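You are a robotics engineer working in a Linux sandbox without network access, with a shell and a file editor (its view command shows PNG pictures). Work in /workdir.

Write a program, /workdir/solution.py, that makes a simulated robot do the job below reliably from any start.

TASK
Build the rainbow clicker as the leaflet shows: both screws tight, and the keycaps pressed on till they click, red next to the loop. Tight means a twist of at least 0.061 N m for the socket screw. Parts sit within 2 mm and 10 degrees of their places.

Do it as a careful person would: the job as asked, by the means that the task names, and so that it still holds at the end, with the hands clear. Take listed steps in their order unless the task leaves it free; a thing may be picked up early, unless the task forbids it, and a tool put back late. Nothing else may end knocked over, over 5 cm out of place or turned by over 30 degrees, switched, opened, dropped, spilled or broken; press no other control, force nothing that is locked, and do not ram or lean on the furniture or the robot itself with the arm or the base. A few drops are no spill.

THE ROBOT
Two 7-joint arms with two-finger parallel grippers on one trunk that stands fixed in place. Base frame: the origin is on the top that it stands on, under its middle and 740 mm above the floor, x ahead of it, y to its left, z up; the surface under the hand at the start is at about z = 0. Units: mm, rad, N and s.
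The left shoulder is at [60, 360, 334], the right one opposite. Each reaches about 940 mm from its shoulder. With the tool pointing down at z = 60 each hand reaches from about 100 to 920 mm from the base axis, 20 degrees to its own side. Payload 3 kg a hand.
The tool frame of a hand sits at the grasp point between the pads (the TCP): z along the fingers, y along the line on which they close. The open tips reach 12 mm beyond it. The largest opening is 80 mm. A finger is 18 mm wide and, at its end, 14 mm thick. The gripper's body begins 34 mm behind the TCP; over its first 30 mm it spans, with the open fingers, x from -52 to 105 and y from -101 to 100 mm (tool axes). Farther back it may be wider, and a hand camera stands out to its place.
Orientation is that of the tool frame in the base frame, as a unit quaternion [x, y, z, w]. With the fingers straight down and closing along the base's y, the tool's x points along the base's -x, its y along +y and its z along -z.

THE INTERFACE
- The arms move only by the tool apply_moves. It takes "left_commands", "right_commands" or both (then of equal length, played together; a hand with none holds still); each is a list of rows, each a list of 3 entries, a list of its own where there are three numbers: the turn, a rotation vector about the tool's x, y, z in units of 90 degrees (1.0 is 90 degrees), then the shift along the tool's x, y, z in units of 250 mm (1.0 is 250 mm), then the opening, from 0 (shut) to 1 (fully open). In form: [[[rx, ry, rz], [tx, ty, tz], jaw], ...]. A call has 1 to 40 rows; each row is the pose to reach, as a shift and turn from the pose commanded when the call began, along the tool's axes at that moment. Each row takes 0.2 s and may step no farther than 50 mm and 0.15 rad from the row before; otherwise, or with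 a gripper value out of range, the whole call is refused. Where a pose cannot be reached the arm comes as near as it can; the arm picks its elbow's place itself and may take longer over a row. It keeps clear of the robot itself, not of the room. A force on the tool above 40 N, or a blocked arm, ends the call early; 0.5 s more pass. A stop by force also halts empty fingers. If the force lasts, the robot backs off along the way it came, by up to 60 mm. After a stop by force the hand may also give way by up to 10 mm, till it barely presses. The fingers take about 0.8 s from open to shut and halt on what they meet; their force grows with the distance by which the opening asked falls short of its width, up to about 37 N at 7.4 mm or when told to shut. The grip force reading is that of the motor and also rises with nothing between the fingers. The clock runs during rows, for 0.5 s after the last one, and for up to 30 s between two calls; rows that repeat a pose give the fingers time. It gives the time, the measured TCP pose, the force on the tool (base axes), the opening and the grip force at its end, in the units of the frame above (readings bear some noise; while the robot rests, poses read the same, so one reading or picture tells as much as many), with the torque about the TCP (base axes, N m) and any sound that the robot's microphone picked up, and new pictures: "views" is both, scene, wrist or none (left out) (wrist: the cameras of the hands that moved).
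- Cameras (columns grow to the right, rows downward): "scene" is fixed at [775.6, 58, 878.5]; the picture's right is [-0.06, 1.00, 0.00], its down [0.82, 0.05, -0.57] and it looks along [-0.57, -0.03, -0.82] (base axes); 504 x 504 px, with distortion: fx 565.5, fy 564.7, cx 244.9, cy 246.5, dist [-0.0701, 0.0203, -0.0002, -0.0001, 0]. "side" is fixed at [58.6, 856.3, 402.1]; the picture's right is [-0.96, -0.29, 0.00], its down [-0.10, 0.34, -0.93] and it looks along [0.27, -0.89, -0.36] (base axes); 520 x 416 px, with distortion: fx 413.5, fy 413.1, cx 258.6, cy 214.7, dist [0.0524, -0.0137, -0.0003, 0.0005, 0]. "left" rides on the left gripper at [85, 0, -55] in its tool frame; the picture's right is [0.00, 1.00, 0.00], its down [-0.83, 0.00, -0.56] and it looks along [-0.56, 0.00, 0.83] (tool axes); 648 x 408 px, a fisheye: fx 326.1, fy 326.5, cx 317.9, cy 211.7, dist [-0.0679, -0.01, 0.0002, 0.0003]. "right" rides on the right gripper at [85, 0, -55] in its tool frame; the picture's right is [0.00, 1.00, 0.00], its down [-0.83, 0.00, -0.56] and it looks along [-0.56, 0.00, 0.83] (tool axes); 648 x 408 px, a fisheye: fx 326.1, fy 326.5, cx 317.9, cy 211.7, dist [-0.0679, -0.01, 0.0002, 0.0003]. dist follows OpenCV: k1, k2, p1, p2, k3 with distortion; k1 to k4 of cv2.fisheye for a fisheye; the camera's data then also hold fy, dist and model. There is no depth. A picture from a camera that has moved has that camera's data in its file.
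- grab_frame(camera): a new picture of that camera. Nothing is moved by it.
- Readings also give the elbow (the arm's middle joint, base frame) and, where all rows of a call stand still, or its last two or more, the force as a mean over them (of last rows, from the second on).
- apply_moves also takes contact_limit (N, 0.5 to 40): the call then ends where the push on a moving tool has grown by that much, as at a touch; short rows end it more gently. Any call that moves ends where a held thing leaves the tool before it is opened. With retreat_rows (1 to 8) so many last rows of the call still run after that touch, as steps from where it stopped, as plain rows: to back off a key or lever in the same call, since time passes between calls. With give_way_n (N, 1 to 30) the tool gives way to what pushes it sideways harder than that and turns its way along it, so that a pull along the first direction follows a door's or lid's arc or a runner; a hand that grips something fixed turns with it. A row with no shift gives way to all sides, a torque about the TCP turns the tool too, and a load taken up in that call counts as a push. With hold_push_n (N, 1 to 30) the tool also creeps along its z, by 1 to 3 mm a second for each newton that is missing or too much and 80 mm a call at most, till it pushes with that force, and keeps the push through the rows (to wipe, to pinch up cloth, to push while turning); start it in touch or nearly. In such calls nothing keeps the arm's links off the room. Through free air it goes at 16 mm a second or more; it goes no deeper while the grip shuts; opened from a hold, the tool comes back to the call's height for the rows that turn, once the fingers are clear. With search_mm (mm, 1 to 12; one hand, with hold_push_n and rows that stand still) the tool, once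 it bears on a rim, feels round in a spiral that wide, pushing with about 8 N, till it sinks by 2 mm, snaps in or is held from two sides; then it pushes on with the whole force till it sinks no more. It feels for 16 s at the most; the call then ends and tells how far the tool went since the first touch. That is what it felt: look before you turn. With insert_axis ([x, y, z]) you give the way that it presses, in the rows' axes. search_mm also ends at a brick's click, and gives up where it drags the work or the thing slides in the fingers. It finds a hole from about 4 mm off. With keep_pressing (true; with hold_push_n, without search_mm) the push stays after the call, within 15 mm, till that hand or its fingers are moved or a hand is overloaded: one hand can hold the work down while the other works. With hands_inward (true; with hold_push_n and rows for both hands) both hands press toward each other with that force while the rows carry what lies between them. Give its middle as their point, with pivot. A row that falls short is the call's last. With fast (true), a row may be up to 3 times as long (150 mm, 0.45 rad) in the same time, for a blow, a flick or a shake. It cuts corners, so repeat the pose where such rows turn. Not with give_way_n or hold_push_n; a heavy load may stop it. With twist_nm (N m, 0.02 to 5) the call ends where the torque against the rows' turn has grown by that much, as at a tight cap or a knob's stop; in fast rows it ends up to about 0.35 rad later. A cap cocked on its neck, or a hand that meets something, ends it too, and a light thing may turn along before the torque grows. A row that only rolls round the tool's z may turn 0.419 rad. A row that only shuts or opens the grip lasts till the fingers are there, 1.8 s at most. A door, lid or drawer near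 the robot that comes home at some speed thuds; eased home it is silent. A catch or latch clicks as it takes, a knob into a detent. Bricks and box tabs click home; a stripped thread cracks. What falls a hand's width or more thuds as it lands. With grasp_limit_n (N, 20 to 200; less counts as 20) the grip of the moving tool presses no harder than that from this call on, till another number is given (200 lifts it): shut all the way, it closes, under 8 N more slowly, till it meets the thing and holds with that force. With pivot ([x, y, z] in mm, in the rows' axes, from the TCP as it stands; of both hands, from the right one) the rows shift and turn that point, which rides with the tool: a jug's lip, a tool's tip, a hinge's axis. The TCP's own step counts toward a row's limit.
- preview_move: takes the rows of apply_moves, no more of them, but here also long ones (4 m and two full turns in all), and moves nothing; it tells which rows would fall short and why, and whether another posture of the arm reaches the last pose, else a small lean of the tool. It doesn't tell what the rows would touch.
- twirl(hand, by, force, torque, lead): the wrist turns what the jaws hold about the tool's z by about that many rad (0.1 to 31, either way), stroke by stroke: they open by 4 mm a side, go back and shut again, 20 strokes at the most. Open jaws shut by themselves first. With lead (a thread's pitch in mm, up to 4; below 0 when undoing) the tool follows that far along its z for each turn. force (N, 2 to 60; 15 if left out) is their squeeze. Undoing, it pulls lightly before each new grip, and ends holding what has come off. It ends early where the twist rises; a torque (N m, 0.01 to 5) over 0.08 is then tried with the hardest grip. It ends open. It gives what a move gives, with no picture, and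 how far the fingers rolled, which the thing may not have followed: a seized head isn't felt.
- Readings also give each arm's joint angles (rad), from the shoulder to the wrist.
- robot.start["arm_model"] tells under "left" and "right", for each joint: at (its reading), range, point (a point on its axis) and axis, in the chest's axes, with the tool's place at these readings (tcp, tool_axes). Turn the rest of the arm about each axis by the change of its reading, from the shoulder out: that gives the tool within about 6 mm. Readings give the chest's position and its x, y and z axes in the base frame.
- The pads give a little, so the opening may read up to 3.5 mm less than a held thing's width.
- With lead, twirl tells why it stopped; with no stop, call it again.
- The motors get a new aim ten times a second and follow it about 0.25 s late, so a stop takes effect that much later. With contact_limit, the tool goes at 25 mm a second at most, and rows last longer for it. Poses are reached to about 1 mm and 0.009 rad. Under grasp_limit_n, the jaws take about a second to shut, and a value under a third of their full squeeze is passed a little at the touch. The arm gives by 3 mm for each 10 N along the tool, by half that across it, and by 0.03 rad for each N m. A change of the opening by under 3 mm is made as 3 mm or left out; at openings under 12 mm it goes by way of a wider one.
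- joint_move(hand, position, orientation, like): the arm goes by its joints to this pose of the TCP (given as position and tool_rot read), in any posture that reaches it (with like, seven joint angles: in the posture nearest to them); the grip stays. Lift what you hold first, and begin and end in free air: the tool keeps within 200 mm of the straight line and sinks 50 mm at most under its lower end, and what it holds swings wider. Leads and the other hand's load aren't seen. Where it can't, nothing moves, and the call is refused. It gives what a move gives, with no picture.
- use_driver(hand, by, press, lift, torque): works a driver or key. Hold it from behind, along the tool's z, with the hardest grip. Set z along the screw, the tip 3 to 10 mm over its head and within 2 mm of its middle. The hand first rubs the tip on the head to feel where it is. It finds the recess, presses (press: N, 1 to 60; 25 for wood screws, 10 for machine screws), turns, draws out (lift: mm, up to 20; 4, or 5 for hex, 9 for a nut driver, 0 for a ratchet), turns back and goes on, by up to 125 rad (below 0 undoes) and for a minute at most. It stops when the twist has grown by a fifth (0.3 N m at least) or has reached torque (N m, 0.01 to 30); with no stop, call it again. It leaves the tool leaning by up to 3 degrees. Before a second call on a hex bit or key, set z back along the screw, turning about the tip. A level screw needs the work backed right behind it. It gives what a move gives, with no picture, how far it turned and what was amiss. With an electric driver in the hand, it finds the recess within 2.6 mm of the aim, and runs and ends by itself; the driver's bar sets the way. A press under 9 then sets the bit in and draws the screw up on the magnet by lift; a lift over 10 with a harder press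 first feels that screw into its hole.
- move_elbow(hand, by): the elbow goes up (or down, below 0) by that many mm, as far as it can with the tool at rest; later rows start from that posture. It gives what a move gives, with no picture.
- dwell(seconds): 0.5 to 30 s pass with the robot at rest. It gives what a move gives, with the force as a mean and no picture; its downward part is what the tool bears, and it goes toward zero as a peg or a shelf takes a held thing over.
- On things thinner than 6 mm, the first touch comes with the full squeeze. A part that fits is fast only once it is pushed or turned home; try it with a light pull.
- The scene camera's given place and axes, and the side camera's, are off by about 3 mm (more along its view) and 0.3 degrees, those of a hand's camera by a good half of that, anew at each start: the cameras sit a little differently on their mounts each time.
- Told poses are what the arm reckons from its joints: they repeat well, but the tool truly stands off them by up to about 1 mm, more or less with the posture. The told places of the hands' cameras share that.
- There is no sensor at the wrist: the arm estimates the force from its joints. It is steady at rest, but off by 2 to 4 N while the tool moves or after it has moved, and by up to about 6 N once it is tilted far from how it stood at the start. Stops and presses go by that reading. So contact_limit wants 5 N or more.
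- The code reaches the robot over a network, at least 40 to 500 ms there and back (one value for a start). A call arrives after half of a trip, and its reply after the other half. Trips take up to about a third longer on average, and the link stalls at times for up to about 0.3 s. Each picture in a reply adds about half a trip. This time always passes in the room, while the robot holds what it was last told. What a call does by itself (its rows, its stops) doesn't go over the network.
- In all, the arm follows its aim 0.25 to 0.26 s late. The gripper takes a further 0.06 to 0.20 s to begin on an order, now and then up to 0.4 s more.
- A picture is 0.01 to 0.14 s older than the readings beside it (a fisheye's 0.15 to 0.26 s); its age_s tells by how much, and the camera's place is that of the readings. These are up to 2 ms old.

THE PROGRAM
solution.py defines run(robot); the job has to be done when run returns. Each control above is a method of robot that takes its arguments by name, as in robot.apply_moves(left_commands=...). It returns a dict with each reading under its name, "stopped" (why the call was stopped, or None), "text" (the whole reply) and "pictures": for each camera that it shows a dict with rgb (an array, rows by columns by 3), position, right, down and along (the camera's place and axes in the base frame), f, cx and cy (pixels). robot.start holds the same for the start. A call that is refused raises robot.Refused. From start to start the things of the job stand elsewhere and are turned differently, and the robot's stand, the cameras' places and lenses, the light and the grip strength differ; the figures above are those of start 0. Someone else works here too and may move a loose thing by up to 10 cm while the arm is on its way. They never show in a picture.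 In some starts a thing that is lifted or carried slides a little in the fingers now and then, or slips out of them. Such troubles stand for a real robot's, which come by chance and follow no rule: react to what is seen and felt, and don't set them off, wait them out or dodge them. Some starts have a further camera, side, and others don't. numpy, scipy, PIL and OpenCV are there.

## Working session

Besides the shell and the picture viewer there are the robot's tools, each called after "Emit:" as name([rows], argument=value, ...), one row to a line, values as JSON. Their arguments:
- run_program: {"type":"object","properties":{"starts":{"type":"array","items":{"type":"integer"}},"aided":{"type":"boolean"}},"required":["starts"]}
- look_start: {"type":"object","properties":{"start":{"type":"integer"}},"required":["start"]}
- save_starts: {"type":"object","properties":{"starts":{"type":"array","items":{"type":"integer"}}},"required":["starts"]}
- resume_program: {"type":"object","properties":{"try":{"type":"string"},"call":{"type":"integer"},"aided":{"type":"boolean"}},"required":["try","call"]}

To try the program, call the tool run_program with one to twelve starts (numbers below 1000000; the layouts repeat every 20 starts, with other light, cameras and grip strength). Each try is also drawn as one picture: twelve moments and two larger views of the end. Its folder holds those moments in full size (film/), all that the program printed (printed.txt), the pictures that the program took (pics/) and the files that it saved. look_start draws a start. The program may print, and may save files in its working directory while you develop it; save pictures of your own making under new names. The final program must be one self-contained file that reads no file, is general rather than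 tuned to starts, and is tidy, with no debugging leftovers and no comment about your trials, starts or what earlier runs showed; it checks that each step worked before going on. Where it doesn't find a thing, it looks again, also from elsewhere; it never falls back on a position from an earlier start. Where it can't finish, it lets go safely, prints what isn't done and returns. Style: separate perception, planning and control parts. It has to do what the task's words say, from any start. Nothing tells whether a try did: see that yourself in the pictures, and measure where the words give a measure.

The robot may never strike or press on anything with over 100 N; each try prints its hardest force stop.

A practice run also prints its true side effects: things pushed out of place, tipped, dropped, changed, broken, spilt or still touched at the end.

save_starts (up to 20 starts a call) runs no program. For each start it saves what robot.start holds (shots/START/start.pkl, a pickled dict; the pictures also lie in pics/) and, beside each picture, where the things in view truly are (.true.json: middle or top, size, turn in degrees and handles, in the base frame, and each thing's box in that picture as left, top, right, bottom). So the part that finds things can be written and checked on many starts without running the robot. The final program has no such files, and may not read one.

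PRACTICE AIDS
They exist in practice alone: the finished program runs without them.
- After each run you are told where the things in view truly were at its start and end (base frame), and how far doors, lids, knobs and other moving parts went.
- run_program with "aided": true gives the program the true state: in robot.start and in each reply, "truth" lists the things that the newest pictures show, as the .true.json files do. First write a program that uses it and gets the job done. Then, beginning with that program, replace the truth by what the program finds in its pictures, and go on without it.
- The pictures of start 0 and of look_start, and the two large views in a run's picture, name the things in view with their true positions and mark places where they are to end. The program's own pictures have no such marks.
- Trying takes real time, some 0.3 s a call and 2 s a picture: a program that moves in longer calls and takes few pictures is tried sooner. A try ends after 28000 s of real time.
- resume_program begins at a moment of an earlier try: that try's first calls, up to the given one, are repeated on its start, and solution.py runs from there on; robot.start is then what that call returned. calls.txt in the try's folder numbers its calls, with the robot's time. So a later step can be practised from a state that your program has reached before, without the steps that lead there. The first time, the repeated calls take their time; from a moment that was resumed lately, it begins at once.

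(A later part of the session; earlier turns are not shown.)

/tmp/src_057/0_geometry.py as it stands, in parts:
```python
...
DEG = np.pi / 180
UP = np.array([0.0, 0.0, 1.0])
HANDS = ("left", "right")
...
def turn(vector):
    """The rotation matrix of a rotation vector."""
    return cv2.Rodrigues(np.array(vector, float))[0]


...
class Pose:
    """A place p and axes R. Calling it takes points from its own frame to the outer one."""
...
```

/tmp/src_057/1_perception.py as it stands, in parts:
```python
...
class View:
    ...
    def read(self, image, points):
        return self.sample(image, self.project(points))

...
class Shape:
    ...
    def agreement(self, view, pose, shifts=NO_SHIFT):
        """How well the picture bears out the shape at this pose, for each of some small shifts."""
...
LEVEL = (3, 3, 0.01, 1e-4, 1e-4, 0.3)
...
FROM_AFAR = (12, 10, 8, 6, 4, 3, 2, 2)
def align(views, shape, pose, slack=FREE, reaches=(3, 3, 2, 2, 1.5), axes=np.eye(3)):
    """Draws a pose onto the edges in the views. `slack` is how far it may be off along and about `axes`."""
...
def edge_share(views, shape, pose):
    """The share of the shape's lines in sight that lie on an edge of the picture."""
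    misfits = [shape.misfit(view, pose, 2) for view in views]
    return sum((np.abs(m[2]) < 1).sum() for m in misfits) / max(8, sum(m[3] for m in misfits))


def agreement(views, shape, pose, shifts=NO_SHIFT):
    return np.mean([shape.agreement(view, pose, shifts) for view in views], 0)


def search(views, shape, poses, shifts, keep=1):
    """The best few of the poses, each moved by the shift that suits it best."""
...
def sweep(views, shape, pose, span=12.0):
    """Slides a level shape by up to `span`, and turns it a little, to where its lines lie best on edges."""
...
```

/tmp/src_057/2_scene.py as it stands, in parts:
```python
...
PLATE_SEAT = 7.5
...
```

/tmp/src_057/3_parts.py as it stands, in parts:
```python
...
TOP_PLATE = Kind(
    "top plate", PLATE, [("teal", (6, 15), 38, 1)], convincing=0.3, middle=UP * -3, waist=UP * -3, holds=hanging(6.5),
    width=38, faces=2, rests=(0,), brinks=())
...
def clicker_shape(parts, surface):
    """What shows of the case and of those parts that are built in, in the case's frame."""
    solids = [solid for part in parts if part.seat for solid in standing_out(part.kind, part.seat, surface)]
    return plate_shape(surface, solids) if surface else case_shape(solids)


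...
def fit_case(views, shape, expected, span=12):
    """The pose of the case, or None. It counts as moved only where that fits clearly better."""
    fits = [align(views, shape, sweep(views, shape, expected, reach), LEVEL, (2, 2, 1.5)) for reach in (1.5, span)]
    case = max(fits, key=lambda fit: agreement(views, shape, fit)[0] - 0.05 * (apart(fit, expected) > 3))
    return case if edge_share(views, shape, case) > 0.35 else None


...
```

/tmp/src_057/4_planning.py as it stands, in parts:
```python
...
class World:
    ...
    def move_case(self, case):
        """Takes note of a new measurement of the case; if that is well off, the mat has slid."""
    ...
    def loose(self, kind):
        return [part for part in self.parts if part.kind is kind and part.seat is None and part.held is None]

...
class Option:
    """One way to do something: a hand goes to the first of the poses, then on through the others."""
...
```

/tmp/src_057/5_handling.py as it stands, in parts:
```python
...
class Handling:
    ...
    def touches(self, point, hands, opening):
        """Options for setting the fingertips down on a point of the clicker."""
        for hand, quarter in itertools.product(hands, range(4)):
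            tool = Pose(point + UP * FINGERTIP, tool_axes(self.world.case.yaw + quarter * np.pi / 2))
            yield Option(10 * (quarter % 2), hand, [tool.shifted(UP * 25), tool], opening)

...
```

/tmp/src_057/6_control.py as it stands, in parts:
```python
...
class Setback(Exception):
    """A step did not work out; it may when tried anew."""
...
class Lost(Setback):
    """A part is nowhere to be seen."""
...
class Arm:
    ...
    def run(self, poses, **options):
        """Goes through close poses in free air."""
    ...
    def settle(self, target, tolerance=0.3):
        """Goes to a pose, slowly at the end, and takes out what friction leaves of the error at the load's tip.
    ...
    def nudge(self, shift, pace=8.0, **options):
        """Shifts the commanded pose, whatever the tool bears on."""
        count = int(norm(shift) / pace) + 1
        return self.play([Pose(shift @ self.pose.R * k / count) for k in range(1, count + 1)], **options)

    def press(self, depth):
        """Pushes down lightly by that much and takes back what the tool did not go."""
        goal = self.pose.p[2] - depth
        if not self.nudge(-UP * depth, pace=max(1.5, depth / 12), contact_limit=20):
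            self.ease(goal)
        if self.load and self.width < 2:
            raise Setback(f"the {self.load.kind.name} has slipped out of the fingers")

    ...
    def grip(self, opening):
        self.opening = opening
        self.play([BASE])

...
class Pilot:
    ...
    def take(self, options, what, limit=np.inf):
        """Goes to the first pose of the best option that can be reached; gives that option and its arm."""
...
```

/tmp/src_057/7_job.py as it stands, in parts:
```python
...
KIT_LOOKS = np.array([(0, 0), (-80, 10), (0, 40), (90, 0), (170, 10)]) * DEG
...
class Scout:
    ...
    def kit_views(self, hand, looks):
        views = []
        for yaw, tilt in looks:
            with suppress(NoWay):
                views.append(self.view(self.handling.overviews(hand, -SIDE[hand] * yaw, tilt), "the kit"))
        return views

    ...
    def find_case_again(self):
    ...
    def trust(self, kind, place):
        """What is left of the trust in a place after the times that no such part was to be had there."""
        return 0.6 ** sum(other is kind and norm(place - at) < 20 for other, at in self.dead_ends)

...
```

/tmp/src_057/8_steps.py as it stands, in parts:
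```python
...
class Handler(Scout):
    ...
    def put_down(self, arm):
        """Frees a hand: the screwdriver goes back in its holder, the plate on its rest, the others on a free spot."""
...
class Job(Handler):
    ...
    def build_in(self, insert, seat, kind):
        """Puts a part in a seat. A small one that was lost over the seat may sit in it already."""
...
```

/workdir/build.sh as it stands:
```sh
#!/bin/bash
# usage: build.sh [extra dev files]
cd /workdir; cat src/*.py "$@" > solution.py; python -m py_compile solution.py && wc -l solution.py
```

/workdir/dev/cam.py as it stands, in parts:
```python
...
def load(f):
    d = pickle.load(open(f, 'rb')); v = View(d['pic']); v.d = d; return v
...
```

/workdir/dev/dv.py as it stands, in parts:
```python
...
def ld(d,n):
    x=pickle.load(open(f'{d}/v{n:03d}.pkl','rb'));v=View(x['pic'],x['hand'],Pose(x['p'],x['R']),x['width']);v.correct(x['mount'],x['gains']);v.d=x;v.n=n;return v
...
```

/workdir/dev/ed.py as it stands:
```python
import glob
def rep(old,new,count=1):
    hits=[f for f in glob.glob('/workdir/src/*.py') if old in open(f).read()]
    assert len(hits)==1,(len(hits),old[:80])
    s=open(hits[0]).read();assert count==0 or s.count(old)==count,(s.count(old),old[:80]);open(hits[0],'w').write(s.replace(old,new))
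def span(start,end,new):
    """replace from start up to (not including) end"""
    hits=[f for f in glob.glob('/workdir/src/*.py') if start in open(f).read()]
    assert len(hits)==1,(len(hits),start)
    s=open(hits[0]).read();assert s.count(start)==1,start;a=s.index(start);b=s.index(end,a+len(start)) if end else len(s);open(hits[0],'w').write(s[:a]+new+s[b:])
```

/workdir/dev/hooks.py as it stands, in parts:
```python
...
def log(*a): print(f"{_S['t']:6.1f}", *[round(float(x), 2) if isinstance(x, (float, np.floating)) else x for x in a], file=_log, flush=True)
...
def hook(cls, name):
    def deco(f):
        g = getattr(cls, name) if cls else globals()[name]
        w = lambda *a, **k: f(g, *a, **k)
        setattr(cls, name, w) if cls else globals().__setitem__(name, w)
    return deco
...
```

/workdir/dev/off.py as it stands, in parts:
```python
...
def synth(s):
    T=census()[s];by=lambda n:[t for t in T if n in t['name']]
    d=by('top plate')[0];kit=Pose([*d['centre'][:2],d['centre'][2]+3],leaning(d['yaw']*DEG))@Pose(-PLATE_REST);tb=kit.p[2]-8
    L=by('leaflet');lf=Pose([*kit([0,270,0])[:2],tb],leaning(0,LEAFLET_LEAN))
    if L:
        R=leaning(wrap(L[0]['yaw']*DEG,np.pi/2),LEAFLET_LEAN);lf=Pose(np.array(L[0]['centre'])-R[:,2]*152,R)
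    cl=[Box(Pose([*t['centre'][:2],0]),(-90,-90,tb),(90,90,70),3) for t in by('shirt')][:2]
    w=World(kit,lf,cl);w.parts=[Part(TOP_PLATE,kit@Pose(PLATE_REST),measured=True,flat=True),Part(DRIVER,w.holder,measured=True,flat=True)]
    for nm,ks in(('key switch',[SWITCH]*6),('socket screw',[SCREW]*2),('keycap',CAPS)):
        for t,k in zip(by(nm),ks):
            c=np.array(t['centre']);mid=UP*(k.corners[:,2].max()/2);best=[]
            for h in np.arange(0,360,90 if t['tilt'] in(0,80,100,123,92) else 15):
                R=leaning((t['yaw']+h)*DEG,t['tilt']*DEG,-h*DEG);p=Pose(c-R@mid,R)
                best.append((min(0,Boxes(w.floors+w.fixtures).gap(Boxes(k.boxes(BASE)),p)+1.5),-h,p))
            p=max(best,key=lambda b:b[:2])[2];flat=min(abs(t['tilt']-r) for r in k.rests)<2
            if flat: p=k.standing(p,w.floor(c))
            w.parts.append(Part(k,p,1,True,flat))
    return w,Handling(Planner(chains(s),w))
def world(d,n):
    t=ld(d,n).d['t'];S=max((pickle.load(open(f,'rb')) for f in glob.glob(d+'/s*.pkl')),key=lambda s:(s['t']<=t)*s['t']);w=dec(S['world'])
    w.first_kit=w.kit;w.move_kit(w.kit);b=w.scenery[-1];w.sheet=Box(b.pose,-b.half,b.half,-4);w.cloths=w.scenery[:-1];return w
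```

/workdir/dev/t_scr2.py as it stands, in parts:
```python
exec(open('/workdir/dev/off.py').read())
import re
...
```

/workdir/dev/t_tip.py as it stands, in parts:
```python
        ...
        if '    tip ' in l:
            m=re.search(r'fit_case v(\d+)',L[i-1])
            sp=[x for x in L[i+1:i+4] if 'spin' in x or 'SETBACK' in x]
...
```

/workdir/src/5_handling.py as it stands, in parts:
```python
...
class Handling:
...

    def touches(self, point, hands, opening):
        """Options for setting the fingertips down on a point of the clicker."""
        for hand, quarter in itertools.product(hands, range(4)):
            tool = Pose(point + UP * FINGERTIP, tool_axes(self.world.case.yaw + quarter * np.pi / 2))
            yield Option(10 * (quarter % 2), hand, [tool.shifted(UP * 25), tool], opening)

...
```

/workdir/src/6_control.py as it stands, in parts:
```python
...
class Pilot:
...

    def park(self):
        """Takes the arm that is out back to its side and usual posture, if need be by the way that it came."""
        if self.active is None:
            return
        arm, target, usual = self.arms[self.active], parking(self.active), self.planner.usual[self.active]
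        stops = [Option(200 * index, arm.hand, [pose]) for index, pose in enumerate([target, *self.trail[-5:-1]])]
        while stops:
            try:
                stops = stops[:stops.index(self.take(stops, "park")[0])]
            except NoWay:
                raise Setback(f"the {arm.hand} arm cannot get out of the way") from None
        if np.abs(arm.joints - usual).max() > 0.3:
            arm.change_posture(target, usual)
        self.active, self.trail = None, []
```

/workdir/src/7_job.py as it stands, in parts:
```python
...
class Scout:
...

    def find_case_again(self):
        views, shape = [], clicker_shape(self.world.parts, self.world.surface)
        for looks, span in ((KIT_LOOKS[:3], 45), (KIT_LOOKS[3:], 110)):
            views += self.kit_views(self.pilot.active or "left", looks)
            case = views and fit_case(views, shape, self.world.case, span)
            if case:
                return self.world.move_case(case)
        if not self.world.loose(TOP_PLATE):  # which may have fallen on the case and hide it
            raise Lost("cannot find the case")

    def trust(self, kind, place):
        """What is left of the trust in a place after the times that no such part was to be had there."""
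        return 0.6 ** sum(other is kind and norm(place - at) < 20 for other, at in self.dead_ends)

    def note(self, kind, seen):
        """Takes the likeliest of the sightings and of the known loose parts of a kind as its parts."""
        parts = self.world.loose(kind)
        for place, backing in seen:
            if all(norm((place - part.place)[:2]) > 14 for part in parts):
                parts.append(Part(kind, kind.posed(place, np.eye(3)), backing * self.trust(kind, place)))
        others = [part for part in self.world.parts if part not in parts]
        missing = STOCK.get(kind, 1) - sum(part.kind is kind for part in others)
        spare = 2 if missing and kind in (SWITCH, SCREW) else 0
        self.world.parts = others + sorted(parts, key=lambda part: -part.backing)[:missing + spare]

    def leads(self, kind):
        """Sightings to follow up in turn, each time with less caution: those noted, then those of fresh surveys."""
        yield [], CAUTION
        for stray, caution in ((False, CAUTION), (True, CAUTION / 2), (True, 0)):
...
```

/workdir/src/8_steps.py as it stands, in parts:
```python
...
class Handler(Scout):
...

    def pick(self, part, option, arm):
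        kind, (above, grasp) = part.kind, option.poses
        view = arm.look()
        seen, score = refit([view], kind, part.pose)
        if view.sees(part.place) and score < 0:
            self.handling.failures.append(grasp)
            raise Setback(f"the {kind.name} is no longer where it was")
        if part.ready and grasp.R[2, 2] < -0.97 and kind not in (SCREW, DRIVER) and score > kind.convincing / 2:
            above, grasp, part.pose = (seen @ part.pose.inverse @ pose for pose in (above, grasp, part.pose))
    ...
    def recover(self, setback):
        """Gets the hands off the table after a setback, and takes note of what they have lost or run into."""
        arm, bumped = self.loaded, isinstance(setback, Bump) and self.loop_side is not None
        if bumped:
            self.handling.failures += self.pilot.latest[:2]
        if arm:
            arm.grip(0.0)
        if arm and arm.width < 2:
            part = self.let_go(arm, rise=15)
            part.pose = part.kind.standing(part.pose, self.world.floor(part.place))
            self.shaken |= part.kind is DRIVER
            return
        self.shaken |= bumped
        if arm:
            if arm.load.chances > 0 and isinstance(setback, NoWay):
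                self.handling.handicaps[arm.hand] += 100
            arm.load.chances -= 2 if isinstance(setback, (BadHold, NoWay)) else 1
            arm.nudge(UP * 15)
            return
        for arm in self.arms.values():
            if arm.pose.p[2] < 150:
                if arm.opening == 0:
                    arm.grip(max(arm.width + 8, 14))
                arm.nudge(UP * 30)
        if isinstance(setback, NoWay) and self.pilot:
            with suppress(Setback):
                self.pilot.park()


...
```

```bash
cd /workdir && cat > /tmp/t.py <<'EOF'
exec(open('dev/off.py').read())
import re,time
for f in sorted(glob.glob('runs/05[0-7]_start*/log.txt')):
    d=f[:-8];L=open(f).read().split('\n');k=0
    for i,l in enumerate(L):
        m=re.search(r'fit_case v(\d+)',l)
        if not m: continue
        n=int(m.group(1))
        prev=' '.join(L[max(0,i-4):i])
        if not re.search(r'SETBACK the case is not|push the mat',prev): continue
        try: vs=[ld(d,j) for j in (n-2,n-1,n)]
        except Exception: continue
        k+=1
        if k>2: break
        w=world(d,n);shape=clicker_shape(w.parts,w.surface);e=Pose(*vs[-1].d['case'])
        a=align(vs,shape,sweep(vs,shape,e,45),LEVEL,(2,2,1.5))
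        b=align(vs,shape,a,(10,10,10,.1,.1,.1),FROM_AFAR*2)
        hs=[]
        for s in(-1,1):
            h=a@Pose([-104*s,0,-16],turn([0,-.05*s,0]))@Pose([104*s,0,16]);h=align(vs,shape,sweep(vs,shape,h,15),LEVEL,(2,2,1.5));hs.append(f'{agreement(vs,shape,h)[0]:.2f}/{edge_share(vs,shape,h):.2f}')
        T=[t['tilt'] for t in vs[-1].d['truth'] or [] if t['name'] in('top plate','clicker case')]
        print(d[5:],n,w.surface,T,f'level {agreement(vs,shape,a)[0]:.2f}/{edge_share(vs,shape,a):.2f} free t{b.tilt/DEG:.1f} dz{b.p[2]-a.p[2]:.1f} {agreement(vs,shape,b)[0]:.2f}/{edge_share(vs,shape,b):.2f}',hs,flush=True)
EOF
timeout 560 python /tmp/t.py
```

```text
050_start112 20 0.0 [0] level 0.55/0.90 free t0.3 dz-0.2 0.55/0.89 ['0.30/0.35', '0.29/0.32']
050_start112 31 0.0 [0] level 0.54/0.90 free t0.3 dz-0.2 0.54/0.90 ['0.29/0.34', '0.27/0.34']
050_start113 20 0.0 [0] level 0.53/0.90 free t0.1 dz-0.3 0.53/0.90 ['0.28/0.35', '0.28/0.35']
050_start113 31 0.0 [0] level 0.53/0.90 free t0.2 dz-0.4 0.53/0.89 ['0.28/0.33', '0.28/0.35']
050_start124 68 7.5 [0] level 0.62/0.68 free t1.2 dz0.5 0.62/0.70 ['0.43/0.39', '0.44/0.40']
050_start131 81 7.5 [0] level 0.62/0.78 free t0.4 dz-0.1 0.62/0.78 ['0.45/0.40', '0.42/0.40']
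052_start112 26 0.0 [0] level 0.54/0.88 free t0.3 dz-0.5 0.54/0.87 ['0.30/0.33', '0.27/0.29']
052_start112 40 0.0 [0] level 0.55/0.88 free t0.3 dz-0.0 0.55/0.89 ['0.31/0.37', '0.29/0.39']
052_start153 24 0.0 [0] level 0.54/0.90 free t0.0 dz-0.2 0.54/0.89 ['0.29/0.35', '0.29/0.34']
052_start153 35 0.0 [0] level 0.55/0.90 free t0.1 dz-0.1 0.54/0.89 ['0.30/0.38', '0.31/0.31']
052_start155 115 7.5 [0] level 0.70/0.77 free t0.3 dz0.3 0.70/0.76 ['0.51/0.43', '0.46/0.37']
052_start158 20 0.0 [0] level 0.51/0.90 free t0.1 dz-0.1 0.51/0.89 ['0.28/0.35', '0.28/0.34']
054_start172 56 0.0 [0] level 0.65/0.76 free t0.1 dz-0.4 0.65/0.76 ['0.33/0.31', '0.39/0.33']
054_start178 145 7.5 [0] level 0.67/0.80 free t0.2 dz-0.0 0.67/0.81 ['0.47/0.37', '0.48/0.38']
055_start192 27 0.0 [0] level 0.54/0.89 free t0.3 dz-0.5 0.54/0.90 ['0.28/0.34', '0.25/0.32']
055_start192 38 0.0 [0] level 0.52/0.80 free t0.3 dz-0.8 0.53/0.89 ['0.26/0.38', '0.25/0.33']
055_start193 24 0.0 [0] level 0.54/0.91 free t0.6 dz-0.3 0.55/0.91 ['0.26/0.36', '0.27/0.34']
055_start193 35 0.0 [0] level 0.56/0.91 free t0.1 dz-0.1 0.56/0.90 ['0.29/0.34', '0.30/0.37']
055_start198 204 7.5 [0] level 0.63/0.61 free t0.9 dz-0.2 0.62/0.63 ['0.43/0.31', '0.47/0.36']
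057_start244 156 7.5 [0] level 0.68/0.85 free t1.1 dz-0.2 0.69/0.86 ['0.46/0.40', '0.43/0.36']
057_start252 27 0.0 [0] level 0.53/0.89 free t0.1 dz-0.4 0.53/0.89 ['0.28/0.38', '0.26/0.37']
057_start252 38 0.0 [0] level 0.51/0.90 free t0.3 dz-0.3 0.51/0.90 ['0.27/0.36', '0.26/0.32']
057_start256 90 7.5 [3] level 0.50/0.42 free t2.9 dz5.1 0.64/0.77 ['0.63/0.76', '0.46/0.38']
057_start256 92 7.5 [3, 3] level 0.44/0.41 free t3.0 dz5.3 0.63/0.81 ['0.63/0.81', '0.40/0.35']
057_start258 20 0.0 [0] level 0.51/0.90 free t0.1 dz-0.2 0.51/0.90 ['0.28/0.35', '0.27/0.31']
```

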